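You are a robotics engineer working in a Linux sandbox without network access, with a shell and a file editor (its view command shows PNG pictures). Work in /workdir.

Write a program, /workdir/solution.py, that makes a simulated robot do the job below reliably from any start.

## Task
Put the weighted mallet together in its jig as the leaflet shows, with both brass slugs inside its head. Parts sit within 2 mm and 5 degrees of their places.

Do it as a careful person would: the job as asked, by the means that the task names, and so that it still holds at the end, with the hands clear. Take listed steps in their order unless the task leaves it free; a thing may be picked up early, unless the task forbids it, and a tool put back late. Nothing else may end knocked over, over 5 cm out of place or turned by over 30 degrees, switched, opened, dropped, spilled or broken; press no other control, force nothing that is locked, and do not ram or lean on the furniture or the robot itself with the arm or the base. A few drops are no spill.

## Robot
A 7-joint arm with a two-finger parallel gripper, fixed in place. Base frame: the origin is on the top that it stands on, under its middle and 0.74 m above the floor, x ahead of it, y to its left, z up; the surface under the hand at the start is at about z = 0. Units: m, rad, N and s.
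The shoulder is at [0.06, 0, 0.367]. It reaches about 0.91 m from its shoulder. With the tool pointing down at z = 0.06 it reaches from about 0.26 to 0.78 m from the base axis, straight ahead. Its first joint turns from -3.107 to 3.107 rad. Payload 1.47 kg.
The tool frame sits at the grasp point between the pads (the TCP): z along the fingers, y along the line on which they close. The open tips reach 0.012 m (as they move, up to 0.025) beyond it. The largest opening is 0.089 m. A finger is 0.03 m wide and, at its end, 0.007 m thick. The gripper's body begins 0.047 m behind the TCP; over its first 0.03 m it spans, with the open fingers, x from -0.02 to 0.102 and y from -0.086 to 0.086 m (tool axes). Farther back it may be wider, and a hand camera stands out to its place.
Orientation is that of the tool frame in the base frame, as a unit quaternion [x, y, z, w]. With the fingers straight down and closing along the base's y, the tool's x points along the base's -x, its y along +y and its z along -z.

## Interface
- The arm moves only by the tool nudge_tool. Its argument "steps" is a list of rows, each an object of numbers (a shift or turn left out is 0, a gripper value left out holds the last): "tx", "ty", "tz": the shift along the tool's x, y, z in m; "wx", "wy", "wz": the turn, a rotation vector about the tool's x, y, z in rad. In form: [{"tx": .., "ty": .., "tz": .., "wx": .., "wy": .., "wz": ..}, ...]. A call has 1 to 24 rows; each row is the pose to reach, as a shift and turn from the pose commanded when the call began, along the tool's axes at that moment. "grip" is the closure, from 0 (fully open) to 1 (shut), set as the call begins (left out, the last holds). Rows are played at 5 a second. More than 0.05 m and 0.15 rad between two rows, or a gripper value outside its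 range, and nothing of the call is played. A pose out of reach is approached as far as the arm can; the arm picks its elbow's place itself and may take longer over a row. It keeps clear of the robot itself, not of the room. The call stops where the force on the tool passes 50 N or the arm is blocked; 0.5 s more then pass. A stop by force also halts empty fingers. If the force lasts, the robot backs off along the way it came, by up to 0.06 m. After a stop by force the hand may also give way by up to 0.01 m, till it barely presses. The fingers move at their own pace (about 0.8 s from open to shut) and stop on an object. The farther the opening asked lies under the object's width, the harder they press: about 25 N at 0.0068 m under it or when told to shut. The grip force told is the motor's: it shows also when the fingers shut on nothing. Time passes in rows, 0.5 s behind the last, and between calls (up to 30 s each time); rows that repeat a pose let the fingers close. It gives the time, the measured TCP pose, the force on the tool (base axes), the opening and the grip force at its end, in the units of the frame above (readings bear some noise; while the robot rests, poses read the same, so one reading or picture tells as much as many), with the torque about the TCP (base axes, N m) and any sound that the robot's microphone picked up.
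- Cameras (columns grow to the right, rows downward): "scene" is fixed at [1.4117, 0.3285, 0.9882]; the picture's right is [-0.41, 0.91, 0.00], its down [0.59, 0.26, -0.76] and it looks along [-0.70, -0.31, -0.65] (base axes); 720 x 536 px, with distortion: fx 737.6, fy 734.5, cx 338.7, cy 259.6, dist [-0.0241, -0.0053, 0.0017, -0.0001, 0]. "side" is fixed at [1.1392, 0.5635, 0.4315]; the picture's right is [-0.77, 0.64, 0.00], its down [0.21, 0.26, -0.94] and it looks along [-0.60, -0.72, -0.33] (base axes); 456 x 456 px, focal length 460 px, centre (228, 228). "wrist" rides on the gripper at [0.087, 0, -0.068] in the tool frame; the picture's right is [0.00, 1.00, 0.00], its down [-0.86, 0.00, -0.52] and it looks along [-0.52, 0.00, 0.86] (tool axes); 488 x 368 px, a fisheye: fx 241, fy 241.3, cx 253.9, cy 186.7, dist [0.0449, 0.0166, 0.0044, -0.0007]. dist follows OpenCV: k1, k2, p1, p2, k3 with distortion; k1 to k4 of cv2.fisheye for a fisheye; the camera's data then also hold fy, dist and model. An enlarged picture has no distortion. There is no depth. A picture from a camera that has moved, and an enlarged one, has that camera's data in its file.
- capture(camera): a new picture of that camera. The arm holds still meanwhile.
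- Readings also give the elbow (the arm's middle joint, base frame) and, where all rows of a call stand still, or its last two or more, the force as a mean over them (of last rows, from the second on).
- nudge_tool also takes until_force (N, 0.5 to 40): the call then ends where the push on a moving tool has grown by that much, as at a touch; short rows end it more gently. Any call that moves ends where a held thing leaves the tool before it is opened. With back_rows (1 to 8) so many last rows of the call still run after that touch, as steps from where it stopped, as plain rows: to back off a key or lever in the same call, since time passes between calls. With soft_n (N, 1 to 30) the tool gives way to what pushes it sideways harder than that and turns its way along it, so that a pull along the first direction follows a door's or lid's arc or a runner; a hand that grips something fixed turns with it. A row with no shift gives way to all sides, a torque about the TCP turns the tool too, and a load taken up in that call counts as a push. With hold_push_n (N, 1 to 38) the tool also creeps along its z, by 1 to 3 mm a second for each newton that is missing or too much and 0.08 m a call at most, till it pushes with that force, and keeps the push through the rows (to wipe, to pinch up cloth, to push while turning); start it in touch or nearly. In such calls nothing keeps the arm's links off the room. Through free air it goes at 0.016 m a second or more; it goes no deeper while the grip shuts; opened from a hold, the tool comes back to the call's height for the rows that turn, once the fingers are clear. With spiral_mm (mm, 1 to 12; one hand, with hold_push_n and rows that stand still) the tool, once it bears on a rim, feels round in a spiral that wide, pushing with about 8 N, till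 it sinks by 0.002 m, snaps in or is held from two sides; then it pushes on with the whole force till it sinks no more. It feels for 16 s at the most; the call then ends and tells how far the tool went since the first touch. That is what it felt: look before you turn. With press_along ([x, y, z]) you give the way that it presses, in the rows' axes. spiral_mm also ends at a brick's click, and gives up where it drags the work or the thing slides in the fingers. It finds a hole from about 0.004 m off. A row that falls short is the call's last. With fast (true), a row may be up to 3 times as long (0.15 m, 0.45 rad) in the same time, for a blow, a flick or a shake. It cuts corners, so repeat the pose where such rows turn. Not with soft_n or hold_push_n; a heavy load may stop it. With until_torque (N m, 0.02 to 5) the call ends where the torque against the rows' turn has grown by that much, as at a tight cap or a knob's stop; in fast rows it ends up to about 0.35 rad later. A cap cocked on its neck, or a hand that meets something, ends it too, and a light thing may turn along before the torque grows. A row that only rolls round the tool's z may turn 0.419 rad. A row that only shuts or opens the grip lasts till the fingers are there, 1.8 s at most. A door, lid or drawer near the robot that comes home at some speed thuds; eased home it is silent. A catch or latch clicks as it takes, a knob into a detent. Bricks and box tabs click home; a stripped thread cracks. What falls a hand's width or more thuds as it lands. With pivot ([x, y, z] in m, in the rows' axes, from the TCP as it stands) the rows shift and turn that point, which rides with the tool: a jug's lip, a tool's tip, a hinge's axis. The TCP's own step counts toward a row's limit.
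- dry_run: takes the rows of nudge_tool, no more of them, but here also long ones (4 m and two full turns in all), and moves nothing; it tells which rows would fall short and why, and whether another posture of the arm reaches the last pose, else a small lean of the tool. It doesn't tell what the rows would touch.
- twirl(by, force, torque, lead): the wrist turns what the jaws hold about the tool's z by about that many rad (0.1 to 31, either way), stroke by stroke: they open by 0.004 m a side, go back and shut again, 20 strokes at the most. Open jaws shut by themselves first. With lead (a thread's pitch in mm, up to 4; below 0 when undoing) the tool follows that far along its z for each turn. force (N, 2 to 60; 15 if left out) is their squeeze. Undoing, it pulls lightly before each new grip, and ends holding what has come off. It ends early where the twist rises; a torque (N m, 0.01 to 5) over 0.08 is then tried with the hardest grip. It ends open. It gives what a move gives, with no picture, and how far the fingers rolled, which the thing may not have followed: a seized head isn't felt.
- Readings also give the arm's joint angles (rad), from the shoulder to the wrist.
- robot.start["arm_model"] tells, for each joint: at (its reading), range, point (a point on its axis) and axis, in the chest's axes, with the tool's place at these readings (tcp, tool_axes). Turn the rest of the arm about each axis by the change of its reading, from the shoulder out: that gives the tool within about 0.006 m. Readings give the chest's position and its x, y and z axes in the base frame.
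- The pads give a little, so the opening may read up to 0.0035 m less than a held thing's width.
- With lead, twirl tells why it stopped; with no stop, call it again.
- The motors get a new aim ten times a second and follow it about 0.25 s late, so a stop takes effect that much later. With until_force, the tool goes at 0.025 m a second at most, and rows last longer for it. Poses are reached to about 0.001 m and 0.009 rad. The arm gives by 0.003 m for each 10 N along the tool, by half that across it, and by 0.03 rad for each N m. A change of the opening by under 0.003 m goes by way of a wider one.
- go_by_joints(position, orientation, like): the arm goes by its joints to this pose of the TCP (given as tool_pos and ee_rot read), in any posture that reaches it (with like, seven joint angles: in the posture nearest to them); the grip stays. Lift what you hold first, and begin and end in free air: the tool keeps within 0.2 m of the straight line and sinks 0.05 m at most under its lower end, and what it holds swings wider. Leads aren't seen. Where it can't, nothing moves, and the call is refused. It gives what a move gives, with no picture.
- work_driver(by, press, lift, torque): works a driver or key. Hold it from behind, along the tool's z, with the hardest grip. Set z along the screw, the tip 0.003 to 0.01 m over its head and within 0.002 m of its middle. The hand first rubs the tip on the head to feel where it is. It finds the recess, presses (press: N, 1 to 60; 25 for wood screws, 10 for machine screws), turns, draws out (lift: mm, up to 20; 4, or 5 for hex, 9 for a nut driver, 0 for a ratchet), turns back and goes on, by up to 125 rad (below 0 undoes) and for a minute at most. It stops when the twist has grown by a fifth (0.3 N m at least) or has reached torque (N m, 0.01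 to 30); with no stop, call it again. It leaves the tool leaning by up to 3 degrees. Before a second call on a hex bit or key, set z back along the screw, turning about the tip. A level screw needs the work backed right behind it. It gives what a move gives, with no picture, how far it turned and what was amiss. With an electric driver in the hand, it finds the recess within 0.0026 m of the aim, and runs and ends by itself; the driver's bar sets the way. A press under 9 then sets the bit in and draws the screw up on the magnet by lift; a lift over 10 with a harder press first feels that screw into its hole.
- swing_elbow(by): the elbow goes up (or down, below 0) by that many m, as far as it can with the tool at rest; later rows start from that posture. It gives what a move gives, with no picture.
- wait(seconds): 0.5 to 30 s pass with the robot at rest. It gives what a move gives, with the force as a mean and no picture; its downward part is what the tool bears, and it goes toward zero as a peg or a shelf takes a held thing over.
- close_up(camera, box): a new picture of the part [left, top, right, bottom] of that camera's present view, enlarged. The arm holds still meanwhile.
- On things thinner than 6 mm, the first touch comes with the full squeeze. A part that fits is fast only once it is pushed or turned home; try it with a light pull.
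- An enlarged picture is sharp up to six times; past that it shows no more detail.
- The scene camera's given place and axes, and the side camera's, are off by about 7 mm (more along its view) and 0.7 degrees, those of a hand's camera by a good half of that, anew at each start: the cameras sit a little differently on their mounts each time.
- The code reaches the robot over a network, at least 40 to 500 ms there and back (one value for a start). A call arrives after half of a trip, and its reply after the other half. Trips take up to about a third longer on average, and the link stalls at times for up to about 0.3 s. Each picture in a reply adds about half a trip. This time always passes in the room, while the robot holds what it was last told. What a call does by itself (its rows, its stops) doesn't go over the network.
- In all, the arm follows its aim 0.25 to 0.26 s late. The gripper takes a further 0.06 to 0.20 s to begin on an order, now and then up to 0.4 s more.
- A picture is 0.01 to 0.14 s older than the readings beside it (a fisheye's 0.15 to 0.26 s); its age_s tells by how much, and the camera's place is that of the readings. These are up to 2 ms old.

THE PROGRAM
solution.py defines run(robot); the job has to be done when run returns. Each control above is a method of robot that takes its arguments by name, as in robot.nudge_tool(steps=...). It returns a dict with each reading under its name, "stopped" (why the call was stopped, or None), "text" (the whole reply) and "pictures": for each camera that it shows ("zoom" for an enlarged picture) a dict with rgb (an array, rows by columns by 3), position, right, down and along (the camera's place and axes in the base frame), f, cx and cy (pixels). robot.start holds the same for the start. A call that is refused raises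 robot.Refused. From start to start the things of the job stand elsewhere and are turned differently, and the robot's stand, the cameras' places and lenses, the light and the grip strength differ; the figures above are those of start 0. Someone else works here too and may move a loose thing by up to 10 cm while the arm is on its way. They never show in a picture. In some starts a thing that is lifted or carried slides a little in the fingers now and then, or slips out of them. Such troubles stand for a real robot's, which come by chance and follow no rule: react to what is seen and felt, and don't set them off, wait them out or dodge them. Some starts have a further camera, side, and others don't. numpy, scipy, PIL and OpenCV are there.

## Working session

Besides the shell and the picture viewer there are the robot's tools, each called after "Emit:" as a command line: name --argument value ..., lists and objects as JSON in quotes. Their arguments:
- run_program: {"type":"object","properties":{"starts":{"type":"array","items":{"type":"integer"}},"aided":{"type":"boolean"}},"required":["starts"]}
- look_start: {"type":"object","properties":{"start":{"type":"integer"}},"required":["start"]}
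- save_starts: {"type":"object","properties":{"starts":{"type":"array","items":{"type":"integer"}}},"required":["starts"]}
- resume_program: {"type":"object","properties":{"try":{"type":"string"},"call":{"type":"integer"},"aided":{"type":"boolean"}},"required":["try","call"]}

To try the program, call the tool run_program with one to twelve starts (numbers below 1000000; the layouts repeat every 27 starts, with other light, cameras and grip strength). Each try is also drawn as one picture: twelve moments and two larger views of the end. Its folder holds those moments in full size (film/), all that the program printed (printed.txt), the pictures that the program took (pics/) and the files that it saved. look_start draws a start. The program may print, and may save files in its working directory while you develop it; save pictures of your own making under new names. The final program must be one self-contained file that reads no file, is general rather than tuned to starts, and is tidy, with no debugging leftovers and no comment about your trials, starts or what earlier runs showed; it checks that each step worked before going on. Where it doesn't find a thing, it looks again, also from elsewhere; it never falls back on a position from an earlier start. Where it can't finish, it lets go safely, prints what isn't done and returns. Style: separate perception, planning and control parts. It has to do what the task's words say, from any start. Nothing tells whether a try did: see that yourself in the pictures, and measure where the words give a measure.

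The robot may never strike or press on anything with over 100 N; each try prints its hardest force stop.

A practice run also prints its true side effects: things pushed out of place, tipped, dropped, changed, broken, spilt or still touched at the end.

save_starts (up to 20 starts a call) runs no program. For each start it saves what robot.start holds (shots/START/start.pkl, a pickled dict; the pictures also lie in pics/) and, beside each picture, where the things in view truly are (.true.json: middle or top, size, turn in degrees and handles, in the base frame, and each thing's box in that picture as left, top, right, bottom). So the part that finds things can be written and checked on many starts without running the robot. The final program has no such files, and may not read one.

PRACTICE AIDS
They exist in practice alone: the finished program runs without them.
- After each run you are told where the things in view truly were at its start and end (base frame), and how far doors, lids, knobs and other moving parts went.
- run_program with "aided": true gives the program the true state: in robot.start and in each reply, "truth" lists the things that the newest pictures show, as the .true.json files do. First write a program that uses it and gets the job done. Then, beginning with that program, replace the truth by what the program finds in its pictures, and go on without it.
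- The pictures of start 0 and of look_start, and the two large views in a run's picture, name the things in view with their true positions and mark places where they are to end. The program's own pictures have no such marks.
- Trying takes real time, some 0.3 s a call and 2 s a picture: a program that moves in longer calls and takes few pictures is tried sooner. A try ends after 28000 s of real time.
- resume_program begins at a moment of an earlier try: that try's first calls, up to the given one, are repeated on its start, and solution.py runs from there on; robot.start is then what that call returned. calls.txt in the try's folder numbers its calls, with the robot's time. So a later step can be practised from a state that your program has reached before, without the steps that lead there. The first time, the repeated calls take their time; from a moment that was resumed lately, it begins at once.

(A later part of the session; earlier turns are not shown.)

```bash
    enter, leave = np.minimum(a, b).max(1), np.maximum(a, b).min(1)
    result[ray[(enter < leave) & (enter > 0) & (enter < distances[ray] - 0.002)]] = True
    return result
'''
s=s.replace("import itertools\n","import copy\nimport itertools\n")
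open(p,'w').write(s)

p='/workdir/src/b_models.py'; s=open(p).read()
s=s.replace("""        sides = []
        for x, y, radius in holes:""","""        inside = np.vstack([moved(box.pose, grid(*[np.linspace(-0.6, 0.6, 5)] * 2, (0.3, 0.8)) * (box.half + box.rounding))
                            for box in self.boxes])
        sides = []
        for x, y, radius in holes:
            inside = inside[np.hypot(inside[:, 0] - x, inside[:, 1] - y) > radius + 0.004]""")
s=s.replace("        self.corners = np.vstack(groups)\n","        self.corners, self.inside = np.vstack(groups), inside\n")
s=s.replace("""        self.backdrop_doubt = 0.06
""","""        self.backdrop_doubt = 0.05
        self.cruise_level = LEAFLET_TOP + 0.02      # the hand and what it carries travel above this
""")
s=s.replace("WALL = Box","LEAFLET_TOP = BOARD.corners()[:, 2].max()\nWALL = Box")
s=s.replace("""        return STAND + self.backdrop() + self.fixtures() + [box""","""        return self.backdrop() + self.fixtures() + [box""")
s=s.replace("SHOULDER = np.array([0.06, 0, 0.367])\n","SHOULDER = np.array([0.06, 0, 0.367])\nFARTHEST = 0.93     # nothing beyond this distance from the shoulder belongs to the job\n")
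s+='''
    def is_workplace(self, point):
        """Whether a part of the job may lie at this point."""
        return (np.linalg.norm(point[:2] - SHOULDER[:2]) < FARTHEST and np.linalg.norm(point - self.jig[:3, 3]) < 0.9
                and (self.wall is None or moved(inverse(self.wall), point)[1] < 0))
'''
open(p,'w').write(s)

p='/workdir/src/f_kinematics.py'; s=open(p).read()
s=s.replace("CRUISE_LEVEL = 0.072        # on its way, everything stays above the tallest part\n","")
s=s.replace("""    def __init__(self, boxes):
        self.boxes = boxes
""","""    def __init__(self, boxes, cruise_level=0.0):
        self.boxes, self.cruise_floor = boxes, cruise_level - CRUISE_MARGIN
""")
s=s.replace("for box in thing.boxes()])\n\n    def clearance","for box in thing.boxes()],\n                    world.cruise_level)\n\n    def clearance")
s=s.replace("CRUISE_LEVEL - CRUISE_MARGIN","self.cruise_floor")
open(p,'w').write(s)
p='/workdir/src/g_planning.py'; s=open(p).read()
s=s.replace("CRUISE_LEVEL - CRUISE_MARGIN","room.cruise_floor")
s=s.replace("if not any(box.hides(camera[:3, 3], point[None])[0] for box in STAND + self.world.backdrop()):","if not hidden(camera[:3, 3], np.atleast_2d(points), STAND + self.world.backdrop()).any():")
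s=s.replace('''    def lookouts(self, point, heights, balls):
        """Poses of the tool and postures from which the hand's camera looks at the point, unhindered."""
        tools = []''','''    def lookouts(self, points, heights, balls):
        """Poses of the tool and postures from which the hand's camera sees the points, unhindered."""
        point, tools = np.atleast_2d(points).mean(0), []''')
s=s.replace("tools[:, 2, 3] = np.maximum(tools[:, 2, 3], 0.08) + lifts","tools[:, 2, 3] = np.maximum(tools[:, 2, 3], self.world.cruise_level + 0.01) + lifts")
open(p,'w').write(s)
E
cat > src/e_eyes.py <<'E'
# =============================================================================
# Perception: using the cameras and keeping the world up to date
# =============================================================================

class Eyes:
    """Takes pictures and enters what they show into the world. It never moves the arm."""

    def __init__(self, robot, arm, kinematics, world):
        self.robot, self.arm, self.kinematics, self.world = robot, arm, kinematics, world
        self.mount, self.mount_doubt = np.eye(4), 0.012
        self.sightings = []
        self.tints = {}
        self.first = {camera: self._view(camera, picture) for camera, picture in robot.start['pictures'].items()}
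        self.overviews = list(self.first.values())

    # ---- pictures

    def _view(self, camera, picture, learn=True):
        """A view from a picture; learn lets it add to what is known of the camera's colour cast."""
        given = self.arm.pose @ CAMERA_MOUNT
        _, centres, radii = self.kinematics.link_balls(self.arm.joints)
        blinds = STAND + [Box(pose_of(centre), np.zeros(3), 0.85 * radius) for centre, radius in zip(centres[0], radii)]
        blinds += [box.at(self.arm.pose) for box in hand_blinds(self.arm.opening)]
        if camera == 'wrist':
            view = View(picture, given @ self.mount @ inverse(given), blinds, self.mount_doubt)
        else:
            view = View(picture, np.eye(4), [box.grown(0.01) for box in blinds], 0.025)
        if learn and len(self.tints.setdefault(camera, [])) < 5:
            self.tints[camera].append(view.bench_tint())
        view.camera = camera
        view.balance(np.median(self.tints[camera], 0))
        return view

    def wide(self, camera='wrist'):
        return self._view(camera, self.robot.capture(camera=camera)['pictures'][camera])

    def close(self, points, camera='wrist', margin=0.008):
        """An enlarged view of these points, or None if they are outside the camera's picture."""
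        lens = copy.copy(self.first[camera])
        if camera == 'wrist':
            lens.pose = self.arm.pose @ CAMERA_MOUNT @ self.mount
        size = np.array([lens.width, lens.height])
        pixels = lens.project(points)
        low, high = np.clip(pixels.min(0), 0, size), np.clip(pixels.max(0), 0, size)
        if np.any(high - low < 1):
            return None
        half = np.max(high - low) / 2 + margin * lens.focal[0] / np.linalg.norm(points.mean(0) - lens.eye)
        half = np.minimum(max(half, 36), size / 2)
        middle = np.clip((low + high) / 2, half, size - half)
        box = [int(value) for value in np.r_[middle - half, middle + half]]
        return self._view(camera, self.robot.close_up(camera=camera, box=box)['pictures']['zoom'], learn=False)

    # ---- the jig and its surroundings

    def spot_jig(self, views):
        pose, score = max((find_jig(view) for view in views), key=lambda found: found[1])
        if score > 0.3:
            self.world.jig = pose
        return score > 0.3

    def spot_backdrop(self, views):
        """Enters wall and leaflet; tells whether the leaflet's outline was plain to see."""
        self.world.wall = find_wall(views, self.world.jig)
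        near = [view for view in views if view.doubt < 0.01]
        fit = find_leaflet(near if len(near) > 2 else views, self.world.jig, self.world.wall)
        self.world.leaflet = fit.pose
        return fit.count > 60 and fit.support > 0.3

    def sight_jig(self, wide):
        """Measures the jig from the present pose, and from all such views the hand camera's mount."""
        guess = self.world.jig
        if not self.sightings:
            found, score = find_jig(wide)
            guess = found if score > 0.3 else guess
        corners = moved(guess, STOPS.corners)
        views = [wide] + list(filter(None, [self.close(corners[:-8], margin=0.02)]))
        blinds = self.world.backdrop() + [box for thing in self.world.things() for box in thing.boxes()]
        guess = fit_resting(STOPS, guess, views, 0.004 + self.mount_doubt, blinds).pose
        fit = fit_outline(STOPS, guess, views, [0.02] * 3 + [0.05] * 3, blinds=blinds, reach=0.004)
        if fit.count < 80 or fit.support < 0.5:
            return False
        self.sightings.append((wide.given_pose, wide.pose, fit))
        self.mount, self.world.jig, doubt = solve_mount(self.sightings, self.world.jig)
        self.mount_doubt = min(2.5 * doubt, 0.012)
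        return True

    def is_bench(self, points):
        """Whether the overviews showed bench at all these points."""
        votes = sum((2 * view.looks(points, 'bench') - 1) * view.shows(points, self.world.backdrop())
                    for view in self.overviews)
        return bool(np.all(votes > 0))

    # ---- the loose things

    def scan(self, view):
        """Checks the known things against a wide view, and enters those that it newly shows."""
        world = self.world
        for thing in filter(None, [world.rack] + world.loose):
            if view.camera == 'wrist' and not self._is_still_there(thing, view):
                world.forget(thing)
        if world.missing(DOWEL):
            self._enter_dowels(view)
        for shape in (CHEEK, CORE, HANDLE, SLUG, DOWEL):
            if world.missing(shape) and (shape is not DOWEL or world.rack or world.built):
                self._enter_parts(shape, view)

    def _is_still_there(self, thing, view):
        """Whether the view leaves a thing standing, if not quite where it was; it is moved if it shows it better."""
        distance = np.linalg.norm(thing.position - view.eye)
        blinds = self.world.blinds(but=[thing])
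        pixels = thing.shape.size.min() * view.focal[0] / distance
        if pixels < 7 or presence(view, thing.shape, thing.pose, blinds)[1] < 0.4:
            return True
        fit = fit_resting(thing.shape, thing.pose, [view], 0.005 + thing.doubt + view.doubt, blinds)
        if presence(view, thing.shape, fit.pose, blinds)[0] < 0.6:
            return False
        doubt = view.doubt + 0.006 * distance
        if fit.support > 0.5 and (doubt < thing.doubt or gap(fit.pose, thing.pose)[0] > 2 * doubt):
            thing.pose, thing.doubt = fit.pose, doubt
        return True

    def _enter_dowels(self, view):
        """Finds the rack if need be, and the dowels that stand in it."""
        world = self.world
        pose = world.rack.pose if world.rack else spot_rack(view, world)
        if pose is None or not view.shows(pose[:3, 3], world.backdrop())[0]:
            return
        rack = world.rack or Thing(RACK, pose, 0.01)
        slots = [slot for slot in RACK_SLOTS if not any(gap(pose @ slot, thing.pose)[0] < 0.02 for thing in world.loose)]
        if world.rack and not any(presence(view, DOWEL, pose @ slot, rack.boxes())[0] > 0.3 for slot in slots):
            return
        close = self.close(moved(pose, np.vstack([RACK.corners, RACK.corners + Z * 0.04])), view.camera, 0.02)
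        if close is None:
            return
        dowels = [box for slot in RACK_SLOTS for box in DOWEL.boxes_at(pose @ slot)]
        fit = fit_resting(RACK, pose, [close], 0.012, world.blinds(but=[rack]) + dowels)
        if fit.count < 20 or fit.support < 0.35:
            return
        rack.pose, rack.doubt = fit.pose, view.doubt + 0.006 * np.linalg.norm(rack.position - view.eye)
        for slot in slots:
            blinds = world.blinds(but=[rack]) + rack.boxes()
            fit = fit_resting(DOWEL, rack.pose @ slot, [close], 0.006, blinds)
            share, seen = presence(close, DOWEL, fit.pose, blinds)
            if share > 0.7 and seen > 0.4 and gap(fit.pose, rack.pose @ slot)[0] < 0.008 and world.missing(DOWEL):
                world.rack = rack
                world.loose.append(Thing(DOWEL, fit.pose, rack.doubt))

    def _enter_parts(self, shape, view):
        world, radius = self.world, shape.size.max() / 2
        blobs = [blob for blob in blobs_in(view, shape, world) if stands_free(view, blob.place, radius, world)]
        for blob in sorted(blobs, key=lambda blob: np.linalg.norm(blob.place - view.eye))[:6]:
            if not world.missing(shape):
                break
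            if np.count_nonzero(blob.mask) > 400 and match_blob(view, shape, blob, world)[1] < 0.45:
                continue
            outline = np.argwhere(blob.mask & ~ndimage.binary_erosion(blob.mask))[:, ::-1]
            close = self.close(view.on_level(outline, blob.place[2]), view.camera, 0.015)
            pose, score = self._best_match(shape, close, blob.place)
            if score > 0.72:
                world.loose.append(Thing(shape, pose, view.doubt + 0.004 * np.linalg.norm(blob.place - view.eye)))

    def _best_match(self, shape, view, place, but=()):
        blobs = [] if view is None else blobs_in(view, shape, self.world, but)
        return max((match_blob(view, shape, blob, self.world, but) for blob in blobs
                    if np.linalg.norm((blob.place - place)[:2]) < 0.015 + shape.size.max() / 3),
                   key=lambda match: match[1], default=(None, 0.0))

    def measure(self, thing, wide):
        """Takes a loose part's exact pose from close by; tells whether that worked."""
        shape, blinds = thing.shape, self.world.blinds(but=[thing])
        close = self.close(moved(thing.pose, shape.corners), margin=0.012)
        if close is None:
            return False
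        views = [close, wide] if shape.size.max() > 0.1 else [close]
        fit = fit_resting(shape, thing.pose, views, 0.004 + thing.doubt, blinds)
        if fit.support < 0.7 and not self.world.is_racked(thing):
            pose, score = self._best_match(shape, views[-1], thing.position, but=[thing])
            if score > 0.6:
                fit = max(fit, fit_resting(shape, pose, views, 0.004, blinds), key=lambda option: option.support)
        if fit.count < 20 or fit.support < 0.5 or presence(close, shape, fit.pose, blinds)[0] < 0.7:
            return False
        thing.pose, thing.doubt = fit.pose, self.mount_doubt
        return True

    # ---- parts in the hand and in the jig

    def held(self, shape, in_hand, spread):
        """The pose in the tool's frame of the part that is held about so, or None if it isn't to be made out.

        The pads leave it free only to slide between them, by about spread, and to turn about their axis.
        """
        tool = self.arm.pose
        guess = tool @ in_hand
        close = self.close(moved(guess, shape.corners), margin=0.004 + spread)
        if close is None:
            return None
        views = [close, self.wide()] if shape.size.max() > 0.1 else [close]
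        fit = fit_held(shape, guess, tool[:3, :3], views, spread, self.world.blinds())
        return inverse(tool) @ fit.pose if fit.count > 20 and fit.support > 0.45 else None

    def seated(self, shape, pose):
        """The pose of a part that was put down at this one in the jig, or None if it isn't there."""
        close = self.close(moved(pose, shape.corners), margin=0.012)
        if close is None:
            return None
        views = [close, self.wide()] if shape is HANDLE else [close]
        return fit_seated(shape, pose, views, self.world)
E
cat >> src/d_finding.py <<'E'


def fit_held(shape, guess, axes, views, spread, blinds):
    """Fits a part that lies between the pads; axes are the tool's."""
    spreads = np.array([spread, 0.0008, spread, 0.01, 30 * spread, 0.01])
    return fit_outline(shape, guess, views, spreads, axes, blinds, reach=0.002 + 1.5 * spread)


def fit_seated(shape, pose, views, world):
    """The pose of a part that should be at this one in the jig, or None if it isn't near it."""
    blinds = world.blinds()
    if shape is SLUG:
        top = moved(pose, np.vstack([circle(radius, 0.0115, 12) for radius in (0.002, 0.005)]))
        above = moved(pose, circle(0.0075, 0.017))
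        above = above[np.linalg.norm(views[0].on_level(views[0].project(above), top[0, 2])[:, :2] - pose[:2, 3], axis=1) > 0.0105]
        is_in = np.mean(views[0].looks(top, 'brass') > 0.4) > 0.6
        return pose if is_in and np.mean(np.r_[views[0].looks(above, 'brass') > 0.5, 0]) < 0.3 else None
    spread = [0.0005, 0.0005, 0.01, 0.02, 0.02, 1e-4] if shape is DOWEL else [0.002, 0.002, 0.005, 0.04, 0.04, 0.03]
    fit = fit_outline(shape, pose, views, np.array(spread), blinds=blinds, reach=0.004)
    return fit.pose if fit.count > 15 and fit.support > 0.4 else None
E
python3 - <<'E'
p='/workdir/src/c_vision.py'; s=open(p).read()
s=s.replace("def __init__(self, picture, correction=np.eye(4), bench_tint=None, blinds=(), doubt=0.025):","def __init__(self, picture, correction=np.eye(4), blinds=(), doubt=0.025):")
s=s.replace("""        self.bench_tint = self._bench_tint() if bench_tint is None else bench_tint
        self.tint = chroma(self.smooth) - self.bench_tint
        self._masks = {}
""","""        self.camera = self.tint = None
        self._masks = {}
""")
s=s.replace("    def _bench_tint(self):","    def bench_tint(self):")
s=s.replace("    def mask(self, colour):","    def balance(self, bench_tint):\n        self.tint = chroma(self.smooth) - bench_tint\n\n    def mask(self, colour):")
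open(p,'w').write(s)
p='/workdir/src/b_models.py'; s=open(p).read()
s=s.replace("""    def berth_of(self, thing):
        sunk = thing.shape is DOWEL and abs(thing.pose[2, 2]) > 0.7
        return Berth(thing.pose, 0.024 if sunk else 0.008)
""","""    def is_racked(self, thing):
        return thing.shape is DOWEL and abs(thing.pose[2, 2]) > 0.7 and thing.position[2] > 0.03

    def berth_of(self, thing):
        return Berth(thing.pose, 0.022 if self.is_racked(thing) else 0.008)

    def forget(self, thing):
        if thing is self.rack:
            self.rack = None
        elif thing in self.loose:
            self.loose.remove(thing)
""")
open(p,'w').write(s)
E
cat > src/h_control.py <<'E'
# =============================================================================
# Control
# =============================================================================

ROWS_PER_CALL = 24
STIFFNESS = 3300.0      # of the arm along the tool, N/m


class OutOfReach(Trouble):
    """The arm can't go there."""


class Arm:
    """Moves the arm and the fingers. Every move is taken from the measured pose."""

    def __init__(self, robot):
        self.robot = robot
        self._read(robot.start)

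    def _read(self, reply):
        self.pose = pose_of(reply['tool_pos'], Rotation.from_quat(reply['ee_rot']).as_matrix())
        self.joints = np.array(reply['joint angles'])
        self.opening = reply['gripper_width']
        self.force = np.array(reply.get('mean force', reply['ft_force']))
        self.stopped = reply['stopped']

    def _rows(self, poses):
        twists = [twist_to(np.eye(4), inverse(self.pose) @ pose) for pose in poses]
        return [dict(zip(('tx', 'ty', 'tz', 'wx', 'wy', 'wz'), map(float, twist))) for twist in twists]

    def _steps(self, corners, step):
        poses = []
        for a, b in zip([self.pose] + corners, corners):
            distance, angle = gap(a, b)
            count = int(max(distance / step, angle / 0.1)) + 1
            poses += [nudged(a, twist_to(a, b) * (k + 1) / count) for k in range(count)]
        return poses

    def can_follow(self, corners):
        return 'would fall short' not in self.robot.dry_run(steps=self._rows(corners))

    def glide(self, corners, step=0.02, **options):
        """Goes along straight lines through the poses; tells whether it got to the last without a stop."""
        poses = self._steps(list(corners), step)
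        poses.append(poses[-1])
        for first in range(0, len(poses), ROWS_PER_CALL):
            some = poses[first:first + ROWS_PER_CALL]
            self._read(self.robot.nudge_tool(steps=self._rows(some), **options))
            if self.stopped:
                return False
            distance, angle = gap(self.pose, some[-1])
            if distance > 0.007 or angle > 0.07:
                raise OutOfReach('the arm fell short of its aim')
        return True

    def shift(self, by, step=0.02, **options):
        return self.glide([shifted(self.pose, by)], step, **options)

    def go_by_joints(self, pose, joints):
        try:
            self._read(self.robot.go_by_joints(position=pose[:3, 3].tolist(), like=joints.tolist(),
                                               orientation=Rotation.from_matrix(pose[:3, :3]).as_quat().tolist()))
        except self.robot.Refused as refusal:
            raise OutOfReach(f'the arm does not go there ({refusal})') from None
        return not self.stopped

    def set_opening(self, opening):
        """Opens the fingers that wide; with 0 they grip as hard as they can."""
        self._read(self.robot.nudge_tool(steps=[{'tz': 0.0}], grip=float(np.clip(1 - opening / FULL_OPENING, 0, 1))))

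    def rest(self):
        self._read(self.robot.wait(seconds=0.5))

    def holds(self, width):
        return max(width - 0.0055, 0.004) < self.opening < width + 0.004
E
cat > src/i_job.py <<'E'
# =============================================================================
# The job
# =============================================================================

@dataclass
class Step:
    """One part of the mallet: its place in the jig, how deep it goes in, and from how high it is let slide home."""
    name: str
    shape: Shape
    place: tuple
    depth: float
    drop: float = 0.0


SIDES = (('right', -1), ('left', 1))
STEPS = [Step('lower cheek', CHEEK, (0, 0, 0.02), 0.008),
         *(Step(f'{end} {side} dowel', DOWEL, (a * HOLE_X, b * HOLE_Y, 0.04), 0.016)
           for side, b in SIDES for end, a in (('front', -1), ('rear', 1))),
         *(Step(f'{side} core', CORE, (0, b * HOLE_Y, 0.04), 0.04) for side, b in SIDES),
         *(Step(f'{side} slug', SLUG, (0, b * HOLE_Y, 0.0395), 0.011, drop=0.013) for side, b in SIDES),
         Step('handle', HANDLE, (NECK_TO_MIDDLE, 0, 0.04), 0.024),
         Step('upper cheek', CHEEK, (0, 0, 0.06), 0.016)]
ENTRY_GAP = 0.006       # a part is lined up this far above the point where it goes in
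TALLEST_PART = 0.068


@dataclass
class Load:
    """A part in the hand."""
    shape: Shape
    pose: np.ndarray        # in the tool's frame
    width: float

    def hold(self):
        return Hold(inverse(self.pose), self.width)


class Job:
    def __init__(self, robot):
        self.world, self.arm = World(), Arm(robot)
        kinematics = Kinematics(robot.start)
        self.eyes = Eyes(robot, self.arm, kinematics, self.world)
        self.planner = Planner(kinematics, self.world)
        self.load = None
        self.done = []

    def run(self):
        self.survey()
        for step in STEPS:
            self.persist(step.name, lambda: self.build(step))
            self.done.append(step)
        self.park()

    def persist(self, name, action, tries=8):
        for _ in range(tries):
            try:
                return action()
            except Trouble as trouble:
                print(f'{name}: {trouble}')
                self.recover()
        raise Trouble(f'gave up on the {name}')

    def recover(self):
        self.arm.shift(Z * max(0.14 - self.arm.pose[2, 3], 0.01))

    # ---- getting about

    def balls(self):
        """What the hand takes up, with its load."""
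        hand = hand_balls(self.arm.opening)
        return np.vstack([hand, part_balls(self.load.shape, self.load.pose)]) if self.load else hand

    def travel(self, pose, joints):
        route = self.planner.route(self.arm.joints, joints, self.balls())
        if route is None:
            raise OutOfReach('there is no free way')
        poses = self.planner.kinematics.forward(route)[0]
        poses[-1] = pose
        for waypoint, posture in zip(poses, route):
            arrived = self.arm.go_by_joints(waypoint, posture)
            self.check_load()
            if not arrived:
                raise Trouble(f'stopped on the way ({self.arm.stopped})')

    def look_at(self, points, heights, unlike=()):
        """Goes to where the hand's camera sees the points, turned away from the poses in unlike, and looks."""
        def cost(lookout):
            turned = min([gap(lookout.pose, pose)[1] for pose in unlike] + [1.6])
            return lookout.cost + 0.6 * distance_of(self.arm.joints, lookout.joints) - 3 * turned

        for lookout in sorted(self.planner.lookouts(points, heights, self.balls()), key=cost)[:4]:
            try:
                self.travel(lookout.pose, lookout.joints)
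            except OutOfReach:
                continue
            self.arm.rest()
            return self.eyes.wide()
        return None

    def park(self):
        self.arm.shift(Z * 0.05)

    # ---- finding things

    def survey(self):
        """Finds the jig and what stands round it, and learns how the hand's camera sits."""
        world, eyes, arm = self.world, self.eyes, self.arm
        arm.shift(Z * max(0.335 - arm.pose[2, 3], 0.0))
        if not eyes.spot_jig(eyes.overviews):
            raise Trouble('the jig is not to be seen')
        eyes.spot_backdrop(eyes.overviews)
        visited, views = [], []
        for _ in range(4):
            view = self.look_at(moved(world.jig, [(0.06, 0, 0.02)]), (0.4, 0.45), visited)
            if view:
                visited.append(arm.pose)
                eyes.sight_jig(view)
                view = eyes.corrected(view)
                eyes.scan(view)
                views.append(view)
        views = [eyes.corrected(view) for view in views]
        eyes.overviews += views
        is_plain = eyes.spot_backdrop(views + [eyes.first['scene']])
        world.backdrop_doubt, world.cruise_level = 0.008 if is_plain else 0.03, TALLEST_PART + 0.004
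        visited = []
        for _ in range(3):
            view = self.look_at(moved(world.jig, [(0, 0, 0.02)]), (0.19,), visited)
            if view:
                visited.append(arm.pose)
                eyes.sight_jig(view)
                eyes.scan(eyes.corrected(view))
        if eyes.mount_doubt > 0.002:
            raise Trouble('the jig could not be measured')

    def find(self, shape):
        """A loose part of this shape; if none is known, the bench is searched for it."""
        def known():
            return [thing for thing in self.world.loose if thing.shape is shape]

        if not known():
            self.eyes.scan(self.eyes.wide())
        for camera in self.eyes.first:
            if not known() and camera != 'wrist':
                self.eyes.scan(self.eyes.wide(camera))
        if not known():
            raise Trouble(f'no {shape.name} is to be seen')
        return min(known(), key=lambda thing: np.linalg.norm(thing.position - self.world.jig[:3, 3]))

    # ---- taking a part

    def build(self, step):
        seat = self.world.jig @ pose_of(step.place)
        berth = Berth(shifted(seat, Z * step.drop), step.depth + ENTRY_GAP)
        if not self.load:
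            self.fetch(step.shape, berth)
        self.insert(step, berth)
        pose = self.eyes.seated(step.shape, seat)
        self.world.built.append(Thing(step.shape, seat if pose is None else pose))

    def fetch(self, shape, berth):
        """Ends with a part of this shape in the hand, held so that it can be put down at the berth."""
        for _ in range(8):
            thing = self.find(shape)
            plan, spot = self.planner.move(thing, berth), None
            if not plan:
                plan, spot = self.planner.detour(thing, berth, self.eyes.is_bench)
            if not plan:
                raise Trouble(f'there is no way to take the {shape.name}')
            if self.take(thing, plan[0]):
                if not spot:
                    return
                self.put_down(spot)
        raise Trouble(f'the {shape.name} could not be taken')

    def take(self, thing, pick):
        """Hovers over a part, looks at it and picks it up; False if it has to be planned anew."""
        arm, hold = self.arm, pick.hold
        arm.set_opening(hold.width + 2 * GRASP_PLAY)
        self.travel(pick.path[0], pick.joints)
        arm.rest()
        wide = self.eyes.wide()
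        self.eyes.scan(wide)
        if thing not in self.world.loose or not self.eyes.measure(thing, wide):
            self.world.forget(thing)
            return False
        pick = self.planner.access(thing.shape, self.world.berth_of(thing), hold, Room.of(self.world, but=[thing]),
                                   GRASP_PLAY, arm.joints)
        if not pick or np.any(np.array(gap(pick.path[0], arm.pose)) > (0.035, 0.3)):
            return False
        hover, entry, grasp = pick.path
        if not arm.can_follow([hover, entry, grasp]):
            self.planner.barred.append(grasp)
            return False
        arm.glide([hover])
        if not (arm.glide([entry], 0.006, until_force=4) and arm.glide([grasp], 0.005, until_force=4)):
            arm.glide([hover])
            raise Trouble(f'the fingers met something on their way to the {thing.shape.name}')
        in_hand = inverse(arm.pose) @ pick.part
        arm.set_opening(0)
        if not arm.holds(hold.width):
            arm.set_opening(hold.width + 2 * GRASP_PLAY)
            arm.glide([entry, hover])
            raise Trouble(f'the fingers did not close on the {thing.shape.name}')
        self.world.forget(thing)
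        self.load = Load(thing.shape, squared(in_hand, hold), hold.width)
        arm.glide([shifted(arm.pose, pose[:3, 3] - grasp[:3, 3]) for pose in (entry, hover)], 0.01)
        self.check_load()
        return True

    def check_load(self):
        if self.load and not self.arm.holds(self.load.width):
            name, self.load = self.load.shape.name, None
            raise Trouble(f'the {name} has left the fingers')

    # ---- putting a part down

    def bring(self, berth):
        """Carries the load to hover over the berth; gives the access."""
        load = self.load
        place = self.planner.access(load.shape, berth, load.hold(), Room.of(self.world), RELEASE_PLAY, self.arm.joints)
        if not place:
            raise Trouble(f'the {load.shape.name} cannot be put down as it is held')
        self.travel(place.path[0], place.joints)
        self.arm.rest()
        return place

    def let_go(self, place):
        arm = self.arm
        arm.set_opening(self.load.width + 2 * RELEASE_PLAY)
        self.load = None
        arm.glide([shifted(arm.pose, pose[:3, 3] - place.path[2, :3, 3]) for pose in place.path[1::-1]], 0.012)

    def put_down(self, berth):
        shape, place = self.load.shape, self.bring(berth)
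        self.arm.glide([place.path[1], shifted(place.path[2], -Z * 0.003)], 0.004, until_force=3)
        self.let_go(place)
        self.world.loose.append(Thing(shape, berth.pose, 0.005))

    def insert(self, step, berth):
        arm, load = self.arm, self.load
        place = self.bring(berth)
        for spread in (0.002, 0.001):
            in_hand = self.eyes.held(load.shape, load.pose, spread)
            if in_hand is None:
                raise Trouble(f'the {load.shape.name} is not to be seen in the hand')
            load.pose = in_hand
            goal = load.shape.nearest_turn(berth.pose, arm.pose @ load.pose) @ inverse(load.pose)
            arm.glide([shifted(goal, Z * berth.rise)], 0.012)
        free = arm.force
        arm.shift(-Z * (arm.pose[2, 3] - goal[2, 3] + 0.002 * (not step.drop)), 0.002, until_force=6)
        short = arm.pose[2, 3] - goal[2, 3]
        if short > 0.002:
            arm.shift(Z * (berth.rise - short))
            raise Trouble(f'the {load.shape.name} did not go in')
        self.let_go(place)


def squared(in_hand, hold):
    """A part's pose in the tool's frame, once the pads have centred it and turned it flat to them."""
    if not hold.is_square:
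        return in_hand
    planned = inverse(hold.pose)
    twist = twist_to(planned, in_hand)
    return nudged(planned, twist * (1, 0, 1, 0, 1, 0))


def run(robot):
    job = Job(robot)
    try:
        job.run()
    except Trouble as trouble:
        print(f'Stopped: {trouble}. Not done:', ', '.join(step.name for step in STEPS if step not in job.done))
E
python3 - <<'E'
p='/workdir/src/g_planning.py'; s=open(p).read()
s=s.replace("""    def __init__(self, start, world):
        self.kinematics, self.world = Kinematics(start), world
""","""    def __init__(self, kinematics, world):
        self.kinematics, self.world = kinematics, world
""")
s=s.replace("    def free_spots(self","""    def detour(self, thing, berth, is_bench):
        \"\"\"For a part that can't go straight to the berth: a move to a free spot from which it can, and the spot.\"\"\"
        for spot in itertools.islice(self.free_spots(thing, is_bench), 0, 90, 3):
            if self.move(Thing(thing.shape, spot.pose), berth, but=[thing]):
                plan = self.move(thing, spot, leaning=True)
                if plan:
                    return plan, spot
        return None, None

    def free_spots(self""")
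s=s.replace("def move(self, thing, berth, leaning=False):","def move(self, thing, berth, leaning=False, but=()):")
s=s.replace("room, source = Room.of(self.world, but=[thing]), self.world.berth_of(thing)","room, source = Room.of(self.world, but=[thing, *but]), self.world.berth_of(thing)")
open(p,'w').write(s)
p='/workdir/src/e_eyes.py'; s=open(p).read()
s=s.replace("    def close(self, points","""    def corrected(self, view):
        \"\"\"A wide view of the hand's camera, set right by what is now known of its mount.\"\"\"
        view.pose, view.doubt = view.given_pose @ self.mount, self.mount_doubt
        return view

    def close(self, points""")
open(p,'w').write(s)
p='/workdir/t_plan.py'; s=open(p).read()
s=s.replace("Planner(st, W)","Planner(Kinematics(st), W)").replace("W.backdrop_doubt = 0.01","W.backdrop_doubt = 0.008; W.cruise_level = 0.072")
open(p,'w').write(s)
E
cat > debug.py <<'E'


# ---- development only
import time as _time, pickle as _pickle, traceback as _tb
np.set_printoptions(precision=1, suppress=True, linewidth=200)
_S = dict(t=0.0, truth=[], n=0, log=[], pics=0)


class _Spy:
    def __init__(self, robot):
        self._r = robot; self.start = robot.start; self.Refused = robot.Refused; self._see(robot.start)
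    def _see(self, r):
        _S['t'] = r.get('time', _S['t']); _S['truth'] = r.get('truth') or _S['truth']
    def __getattr__(self, name):
        def call(**kw):
            _S['n'] += 1
            try: r = getattr(self._r, name)(**kw)
            except self.Refused as e:
                P('REFUSED', name, e); raise
            self._see(r)
            if r.get('stopped'): P('   stop', name, r['stopped'], 'F', r.get('ft_force'))
            if 'would fall short' in r: P('   dry', r['would fall short'][:150])
            for k in r:
                if 'sound' in k or 'hear' in k or 'microphone' in k: P('   SOUND', k, r[k])
            return r
        return call


def P(*a):
    print(f"[{_S['n']} {_S['t']:.0f}s]", *a)


def _err(shape, pose):
    c = [np.array(t['centre']) for t in _S['truth'] if t['name'].split()[-1] == shape.name]
    return min(((pose[:3, 3] - p) * 1e3 for p in c), key=np.linalg.norm) if c else None


def _wrap(owner, name, after):
    old = owner[name] if isinstance(owner, dict) else getattr(owner, name)
    def new(*a, **k):
        t = _time.process_time(); r = old(*a, **k); _S['cpu'] = _time.process_time() - t
        after(r, *a, **k); return r
    if isinstance(owner, dict): owner[name] = new
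    else: setattr(owner, name, new)


def _lastfit(r, shape, guess, views, *a, **k):
    _S['fit'] = r; _S['fitargs'] = (shape.name, guess, views)
def _fs(): return 'sup %.2f n %d' % (_S['fit'].support, _S['fit'].count)
def _keep(tag):
    n, guess, views = _S['fitargs']
    _S['log'].append(dict(tag=tag, n=_S['n'], shape=n, guess=guess, pose=_S['fit'].pose, views=[(v.given_pose, v.pose, [(b.pose, b.half, b.rounding) for b in v.blinds], v.focal) for v in views],
                          tint=np.median(_S['job'].eyes.tints['wrist'], 0), tool=_S['job'].arm.pose, truth=_S['truth'],
                          world=[(b.pose, b.half, b.rounding) for b in _S['job'].world.blinds()]))
def _scan(r, eyes, view):
    now = {id(t): t for t in eyes.world.things() if t not in eyes.world.built}; old = _S.get('known', {})
    new = [f'+{t.shape.name}{t.position[:2].round(3).tolist()}{"" if abs(t.pose[2,2])>.9 else "LYING"} e{_err(t.shape, t.pose)}' for k, t in now.items() if k not in old]
    new += [f'-{t.shape.name}' for k, t in old.items() if k not in now and k != _S.get('taken')]
    _S['known'] = now
    if new: P('scan', view.camera, 'cpu %.1f' % _S['cpu'], ' '.join(new))
def _take(r, job, thing, pick):
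    if r: _S['taken'] = id(thing)
    P('take', thing.shape.name, r, 'tilt %.0f' % (np.arccos(min(-pick.path[2][2, 2], 1)) / DEG), 'w %.1f' % (job.arm.opening * 1e3), 'cost %.1f' % pick.cost)
def _held(r, eyes, shape, in_hand, *a, **k):
    _keep('held'); P('  held', _fs(), None if r is None else (twist_to(in_hand, r) * 1e3, 'e', _err(shape, eyes.arm.pose @ r)))
def _seated(r, eyes, shape, pose):
    _keep('seated'); P('  seated', shape.name, _fs(), None if r is None else (twist_to(pose, r) * 1e3, 'e', _err(shape, r)))
def _measure(r, eyes, thing, wide):
    _keep('measure'); P('  measure', r, _fs(), 'e', _err(thing.shape, thing.pose))
def _backdrop(r, eyes, views):
    w = eyes.world; l = inverse(w.jig) @ w.leaflet; a = inverse(w.jig) @ w.wall if w.wall is not None else np.eye(4)
    P('backdrop', r, _fs(), 'leaflet', (l[:2, 3] * 1e3), round(yaw_of(l) / DEG), 'e', _err(LEAFLET, w.leaflet @ pose_of((0, 0, .133))), 'wall', round(np.linalg.norm(a[:2, 3]), 3), round(yaw_of(a) / DEG), 'cpu %.1f' % _S['cpu'])
_wrap(globals(), 'fit_outline', _lastfit)
_wrap(Eyes, 'scan', _scan); _wrap(Job, 'take', _take); _wrap(Eyes, 'held', _held); _wrap(Eyes, 'seated', _seated); _wrap(Eyes, 'measure', _measure); _wrap(Eyes, 'spot_backdrop', _backdrop)
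_wrap(Eyes, 'sight_jig', lambda r, e, v: P('sight', r, _fs(), twist_to(np.eye(4), e.mount) * 1e3, 'jig', e.world.jig[:2, 3] * 1e3, '%.2f' % (yaw_of(e.world.jig) / DEG), 'doubt %.1f' % (e.mount_doubt * 1e3)))
_wrap(Job, '__init__', lambda r, job, robot: _S.update(job=job))
_wrap(Job, 'let_go', lambda r, job, place: None)
_old_open = Arm.set_opening
def _open(arm, opening):
    job = _S['job']
    if job.load and opening > 0:
        P('  release at', (inverse(job.world.jig) @ arm.pose @ job.load.pose)[:3, 3] * 1e3, 'F', arm.force, 'w %.1f' % (arm.opening * 1e3))
    _old_open(arm, opening)
Arm.set_opening = _open
_run = run
def run(robot):
    t = _time.time()
    try: _run(_Spy(robot))
    except Exception: P('CRASH', _tb.format_exc()[-1500:])
    _pickle.dump(_S['log'], open('log.pkl', 'wb'))
    P('end real %.0f cpu %.0f' % (_time.time() - t, _time.process_time()))
E
cat > build.sh <<'E'
#!/bin/bash
# build.sh [final]
cd /workdir; python3 - "$1" <<'P'
import glob, sys
s = '\n\n\n'.join(open(f).read().strip('\n') for f in sorted(glob.glob('src/*.py'))) + '\n'
if sys.argv[1] != 'final': s += open('debug.py').read()
compile(s, 'solution.py', 'exec'); open('solution.py', 'w').write(s); print(s.count('\n'), 'lines')
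P
python3 -m pyflakes solution.py 2>/dev/null | head
E
chmod +x build.sh; ./build.sh
cat > t_find.py <<'E'
from dev import *
class R:
    def __init__(s, st): s.start = st
ims = []
for s in map(int, sys.argv[1:]) if len(sys.argv) > 1 else range(20):
    st = load(s); J = Job(R(st)); t0 = time.time(); E, W = J.eyes, J.world
    ok = E.spot_jig(E.overviews); t1 = time.time(); pl = E.spot_backdrop(E.overviews); t2 = time.time()
    lt = [t for f in glob.glob(f'shots/{s}/pics/*.true.json') for t in json.load(open(f))['things'] if 'leaflet' in t['name']]
    le = (np.round((W.leaflet[:2,3]-lt[0]['centre'][:2])*1e3), round((yaw_of(W.leaflet)/DEG-lt[0]['yaw']+180)%360-180,1)) if lt else None
    a = inverse(W.jig) @ W.wall
    print(s, ok, pl, le, 'wall %.3f %.0f' % (np.linalg.norm(a[:2,3]), yaw_of(a)/DEG), 't %.1f %.1f' % (t1-t0, t2-t1), 'rack', [None if r is None else r[:2,3].round(2) for r in (spot_rack(v, W) for v in E.overviews)],
       'blobs', [[sum(stands_free(v, b.place, sh.size.max()/2, W) for b in blobs_in(v, sh, W)) for sh in (CHEEK, CORE, HANDLE, SLUG)] for v in E.overviews[:1]])
E
timeout 550 python3 t_find.py 2>&1 | sed 's/array//g; s/np.int64//g'
```

```text
2000 lines
0 True True (([ 3., -1.]), np.float64(-0.1)) wall 0.460 1 t 1.0 1.6 rack [([ 0.13, -0.24]), None, ([ 0.08, -0.25])] blobs [[(2), (2), (6), (2)]]
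1 True True None wall 0.470 2 t 0.7 1.5 rack [([0.28, 0.41]), ([0.26, 0.4 ]), ([0.26, 0.4 ])] blobs [[(2), (2), (2), (2)]]
2 True True (([0., 1.]), np.float64(0.5)) wall 0.460 2 t 0.8 1.4 rack [([0.4 , 0.15]), ([0.39, 0.14]), ([0.41, 0.15])] blobs [[(2), (2), (5), (2)]]
3 True True (([  1., -10.]), np.float64(-0.6)) wall 0.390 56 t 0.7 1.6 rack [([0.27, 0.24]), None, ([0.26, 0.27])] blobs [[(2), (1), (3), (2)]]
4 True True None wall 0.450 -0 t 0.6 1.8 rack [([0.19, 0.15]), ([0.2 , 0.14]), ([0.2 , 0.14])] blobs [[(2), (2), (4), (2)]]
5 True True (([-1., -3.]), np.float64(1.7)) wall 0.490 2 t 0.9 1.6 rack [([0.14, 0.41]), None, ([0.15, 0.4 ])] blobs [[(2), (2), (5), (2)]]
6 True True None wall 0.400 -3 t 0.6 1.6 rack [([ 0.24, -0.18]), None, None] blobs [[(2), (2), (2), (2)]]
7 True True None wall 0.470 -2 t 1.1 2.0 rack [([0.28, 0.12]), None, ([0.25, 0.12])] blobs [[(2), (2), (4), (2)]]
8 True True None wall 0.380 -4 t 1.1 1.9 rack [([ 0.25, -0.2 ]), None, None] blobs [[(2), (2), (4), (2)]]
9 True True None wall 0.460 1 t 0.7 1.4 rack [([0.08, 0.3 ]), ([0.08, 0.3 ]), ([0.06, 0.3 ])] blobs [[(2), (2), (5), (1)]]
10 True True (([ 2., -3.]), np.float64(0.3)) wall 0.450 -0 t 1.2 1.5 rack [([0.31, 0.14]), None, ([0.31, 0.15])] blobs [[(2), (2), (5), (2)]]
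11 True True (([-5., -2.]), np.float64(0.3)) wall 0.470 1 t 0.7 1.5 rack [([ 0.73, -0.35]), None, ([ 0.73, -0.35])] blobs [[(2), (2), (6), (2)]]
12 True True (([-4., -6.]), np.float64(0.4)) wall 0.460 0 t 0.7 1.5 rack [([ 0.27, -0.26]), None, ([ 0.29, -0.25])] blobs [[(1), (2), (5), (2)]]
13 True True (([-6.,  1.]), np.float64(0.2)) wall 0.460 -0 t 0.9 2.0 rack [None, None, None] blobs [[(2), (2), (5), (1)]]
14 True True (([ 5., -8.]), np.float64(0.2)) wall 0.340 -12 t 0.9 1.9 rack [([ 0.1, -0.3]), None, ([ 0.08, -0.3 ])] blobs [[(2), (2), (2), (1)]]
15 True True (([  5., -14.]), np.float64(-0.2)) wall 0.460 0 t 0.7 2.0 rack [([ 0.14, -0.24]), None, None] blobs [[(2), (2), (5), (2)]]
16 True True (([ 4., -2.]), np.float64(-0.6)) wall 0.460 -0 t 1.1 2.1 rack [([ 0.04, -0.21]), None, None] blobs [[(2), (2), (5), (2)]]
17 True True (([-7., -6.]), np.float64(2.8)) wall 0.520 5 t 1.2 2.2 rack [([0.21, 0.15]), None, ([0.21, 0.16])] blobs [[(2), (2), (5), (2)]]
18 True False (([72.,  0.]), np.float64(-32.0)) wall 0.440 0 t 1.1 2.2 rack [([0.24, 0.18]), ([0.23, 0.18]), ([0.23, 0.18])] blobs [[(2), (2), (5), (2)]]
19 True False None wall 0.470 2 t 1.0 1.8 rack [([0.22, 0.04]), ([0.24, 0.06]), ([0.23, 0.04])] blobs [[(2), (2), (4), (2)]]
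```

Emit:
run_program --starts '[0]' --aided true

```text
start 0: the program ran to its end; ended at 331 s after 72 calls; force stops 0; side effects: none; picture: runs/009_start0/film.png
truly, at the start (base frame, m): mallet cheek middle [0.536, -0.022, 0.008], turned 62.0 degrees; mallet cheek middle [0.807, -0.136, 0.008], turned 98.0 degrees; mallet core middle [0.736, 0.088, 0.012], turned -143.0 degrees; brass slug middle [0.176, 0.063, 0.012], turned 96.0 degrees; mallet core middle [0.563, -0.31, 0.012], turned -51.0 degrees; brass slug middle [0.302, -0.272, 0.012], turned 56.0 degrees; maple dowel middle [0.172, -0.246, 0.033], turned -180.0 degrees; maple dowel middle [0.13, -0.246, 0.033], turned -180.0 degrees; maple dowel middle [0.088, -0.246, 0.033], turned -180.0 degrees; maple dowel middle [0.046, -0.247, 0.033], turned -180.0 degrees; mallet handle middle [0.789, -0.349, 0.012], turned 140.0 degrees; mallet leaflet middle [0.424, -0.49, 0.133], turned -178.0 degrees
truly, at the end (base frame, m): mallet cheek middle [0.52, -0.175, 0.02], turned 0.0 degrees; mallet cheek middle [0.807, -0.136, 0.008], turned 98.0 degrees; mallet core middle [0.736, 0.088, 0.012], turned -143.0 degrees; brass slug middle [0.176, 0.063, 0.012], turned 96.0 degrees; mallet core middle [0.563, -0.31, 0.012], turned -51.0 degrees; brass slug middle [0.302, -0.272, 0.012], turned 56.0 degrees; maple dowel middle [0.172, -0.246, 0.033], turned -180.0 degrees; maple dowel middle [0.13, -0.246, 0.033], turned -180.0 degrees; maple dowel middle [0.088, -0.246, 0.033], turned -180.0 degrees; maple dowel middle [0.046, -0.247, 0.033], turned -180.0 degrees; mallet handle middle [0.789, -0.349, 0.012], turned 140.0 degrees; mallet leaflet middle [0.424, -0.49, 0.133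], turned -178.0 degrees
el[0.125, -0.248] e[-4.6 -1.7  0. ] +dowel[0.168, -0.247] e[-4.3 -1.4  0. ] +cheek[0.531, -0.023] e[-4.7 -1.5 -0. ] +core[0.56, -0.311] e[-3.1 -1.1 -0. ] +core[0.731, 0.087] e[-5.4 -1.5 -0. ] +handle[0.787, -0.35] e[-2.3 -0.6  0. ] +slug[0.298, -0.273] e[-4.2 -1.4 -0.5] +rack[0.104, -0.248] e[-4.9 -2.3  0. ]
[18 21s] sight True sup 0.88 n 272 [-2.   0.6  5.9  5.  -5.3 -1.1] jig [ 520.5 -174.3] -179.93 doubt 1.7
[20 21s] scan wrist cpu 1.0 +slug[0.176, 0.065] e[-0.   1.7 -0.5]
[24 27s] sight True sup 0.88 n 257 [-2.2 -0.4  6.7  3.3 -4.6 -1.3] jig [ 520.4 -174.2] -179.93 doubt 1.6
[25 27s] scan wrist cpu 1.0 +cheek[0.808, -0.134] e[0.5 1.7 0. ]
[29 34s] sight True sup 0.92 n 244 [-2.2 -0.8  6.8  2.4 -4.9 -1.7] jig [ 520.5 -174. ] -179.94 doubt 1.4
[29 34s] backdrop True sup 0.95 n 342 leaflet [ 95.5 313.7] 1 e None wall 0.45 0 cpu 2.6
[33 41s] sight True sup 0.90 n 294 [-1.3 -0.9  7.   2.3 -6.3  0.4] jig [ 520.4 -174.2] 179.90 doubt 1.0
[37 47s] sight True sup 0.99 n 253 [-1.5 -1.   7.1  2.1 -6.   0.7] jig [ 520.4 -174.3] 179.90 doubt 0.8
[41 52s] sight True sup 0.97 n 296 [-1.4 -0.8  7.2  2.6 -5.8  2.6] jig [ 520.3 -174.4] 179.79 doubt 0.7
[46 58s]   measure True sup 0.95 n 431 e [-0.4  0.3 -0. ]
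[52 70s] take cheek True tilt 0 w 56.1 cost 0.1
[56 73s]   held sup 0.83 n 498 (array([-0.5, -0.2, -0.4, -0.9,  0. , -0. ]), 'e', array([0. , 1.2, 0.6]))
[59 75s]   held sup 0.82 n 488 (array([-0. ,  0.3, -0. , -0.2, -0.7,  0.4]), 'e', array([0.5, 0.7, 0.9]))
[61 79s]    stop nudge_tool stopped in row 10: the force on the tool changed by as much as was asked; the commanded pose now lies on the row's line, as far along as the tool got F [-0.6, 0.4, 0.1]
[61 79s]   release at [-0.  -0.1 20.5] F [-0.6  0.4  0.1] w 56.1
[64 82s]   seated cheek sup 0.93 n 281 (array([-0.1,  0.1, -0.1,  3. ,  2.9,  1.7]), 'e', array([ 0.3,  0.6, -0.1]))
front right dowel: there is no way to take the dowel
front right dowel: there is no way to take the dowel
front right dowel: there is no way to take the dowel
front right dowel: there is no way to take the dowel
front right dowel: there is no way to take the dowel
front right dowel: there is no way to take the dowel
front right dowel: there is no way to take the dowel
front right dowel: there is no way to take the dowel
Stopped: gave up on the front right dowel. Not done: front right dowel, rear right dowel, front left dowel, rear left dowel, right core, left core, right slug, left slug, handle, upper cheek
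[72 331s] end real 593 cpu 418
```

```bash
cd /workdir && head -8 runs/009_start0/printed.txt | cut -c1-700; wc -l src/*.py debug.py; grep -n "^def \|^class " src/g_planning.py
```

```text
[1 2s] backdrop True sup 0.62 n 256 leaflet [102.8 320.1] 2 e [ 2.8 -0.6  0. ] wall 0.46 1 cpu 2.1
[5 9s] sight True sup 0.98 n 261 [-0.  -2.4  4.2  6.1 -4.3 -2.5] jig [ 516.3 -176.2] -179.79 doubt 12.0
[14 9s] scan wrist cpu 4.4 +dowel[0.041, -0.248] e[-5.3 -1.3  0. ] +dowel[0.083, -0.248] e[-4.9 -2.   0. ] +dowel[0.125, -0.248] e[-4.6 -1.7  0. ] +dowel[0.168, -0.247] e[-4.3 -1.4  0. ] +cheek[0.531, -0.023] e[-4.7 -1.5 -0. ] +core[0.56, -0.311] e[-3.1 -1.1 -0. ] +core[0.731, 0.087] e[-5.4 -1.5 -0. ] +handle[0.787, -0.35] e[-2.3 -0.6  0. ] +slug[0.298, -0.273] e[-4.2 -1.4 -0.5] +rack[0.104, -0.248] e[-4.9 -2.3  0. ]
[18 21s] sight True sup 0.88 n 272 [-2.   0.6  5.9  5.  -5.3 -1.1] jig [ 520.5 -174.3] -179.93 doubt 1.7
[20 21s] scan wrist cpu 1.0 +slug[0.176, 0.065] e[-0.   1.7 -0.5]
[24 27s] sight True sup 0.88 n 257 [-2.2 -0.4  6.7  3.3 -4.6 -1.3] jig [ 520.4 -174.2] -179.93 doubt 1.6
[25 27s] scan wrist cpu 1.0 +cheek[0.808, -0.134] e[0.5 1.7 0. ]
[29 34s] sight True sup 0.92 n 244 [-2.2 -0.8  6.8  2.4 -4.9 -1.7] jig [ 520.5 -174. ] -179.94 doubt 1.4
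  137 src/a_geometry.py
  225 src/b_models.py
  267 src/c_vision.py
  262 src/d_finding.py
  212 src/e_eyes.py
  167 src/f_kinematics.py
  276 src/g_planning.py
   75 src/h_control.py
  272 src/i_job.py
   91 debug.py
 1984 total
15:class Hold:
23:class Access:
32:def holds_of(shape, pose, leaning=False):
51:def _hold(shape, up, across, tilt, roll, depth, station):
75:def between(poses, step=0.012):
81:class Planner:
262:class Lookout:
268:def distance_of(a, b):
273:def facing(pose):
```

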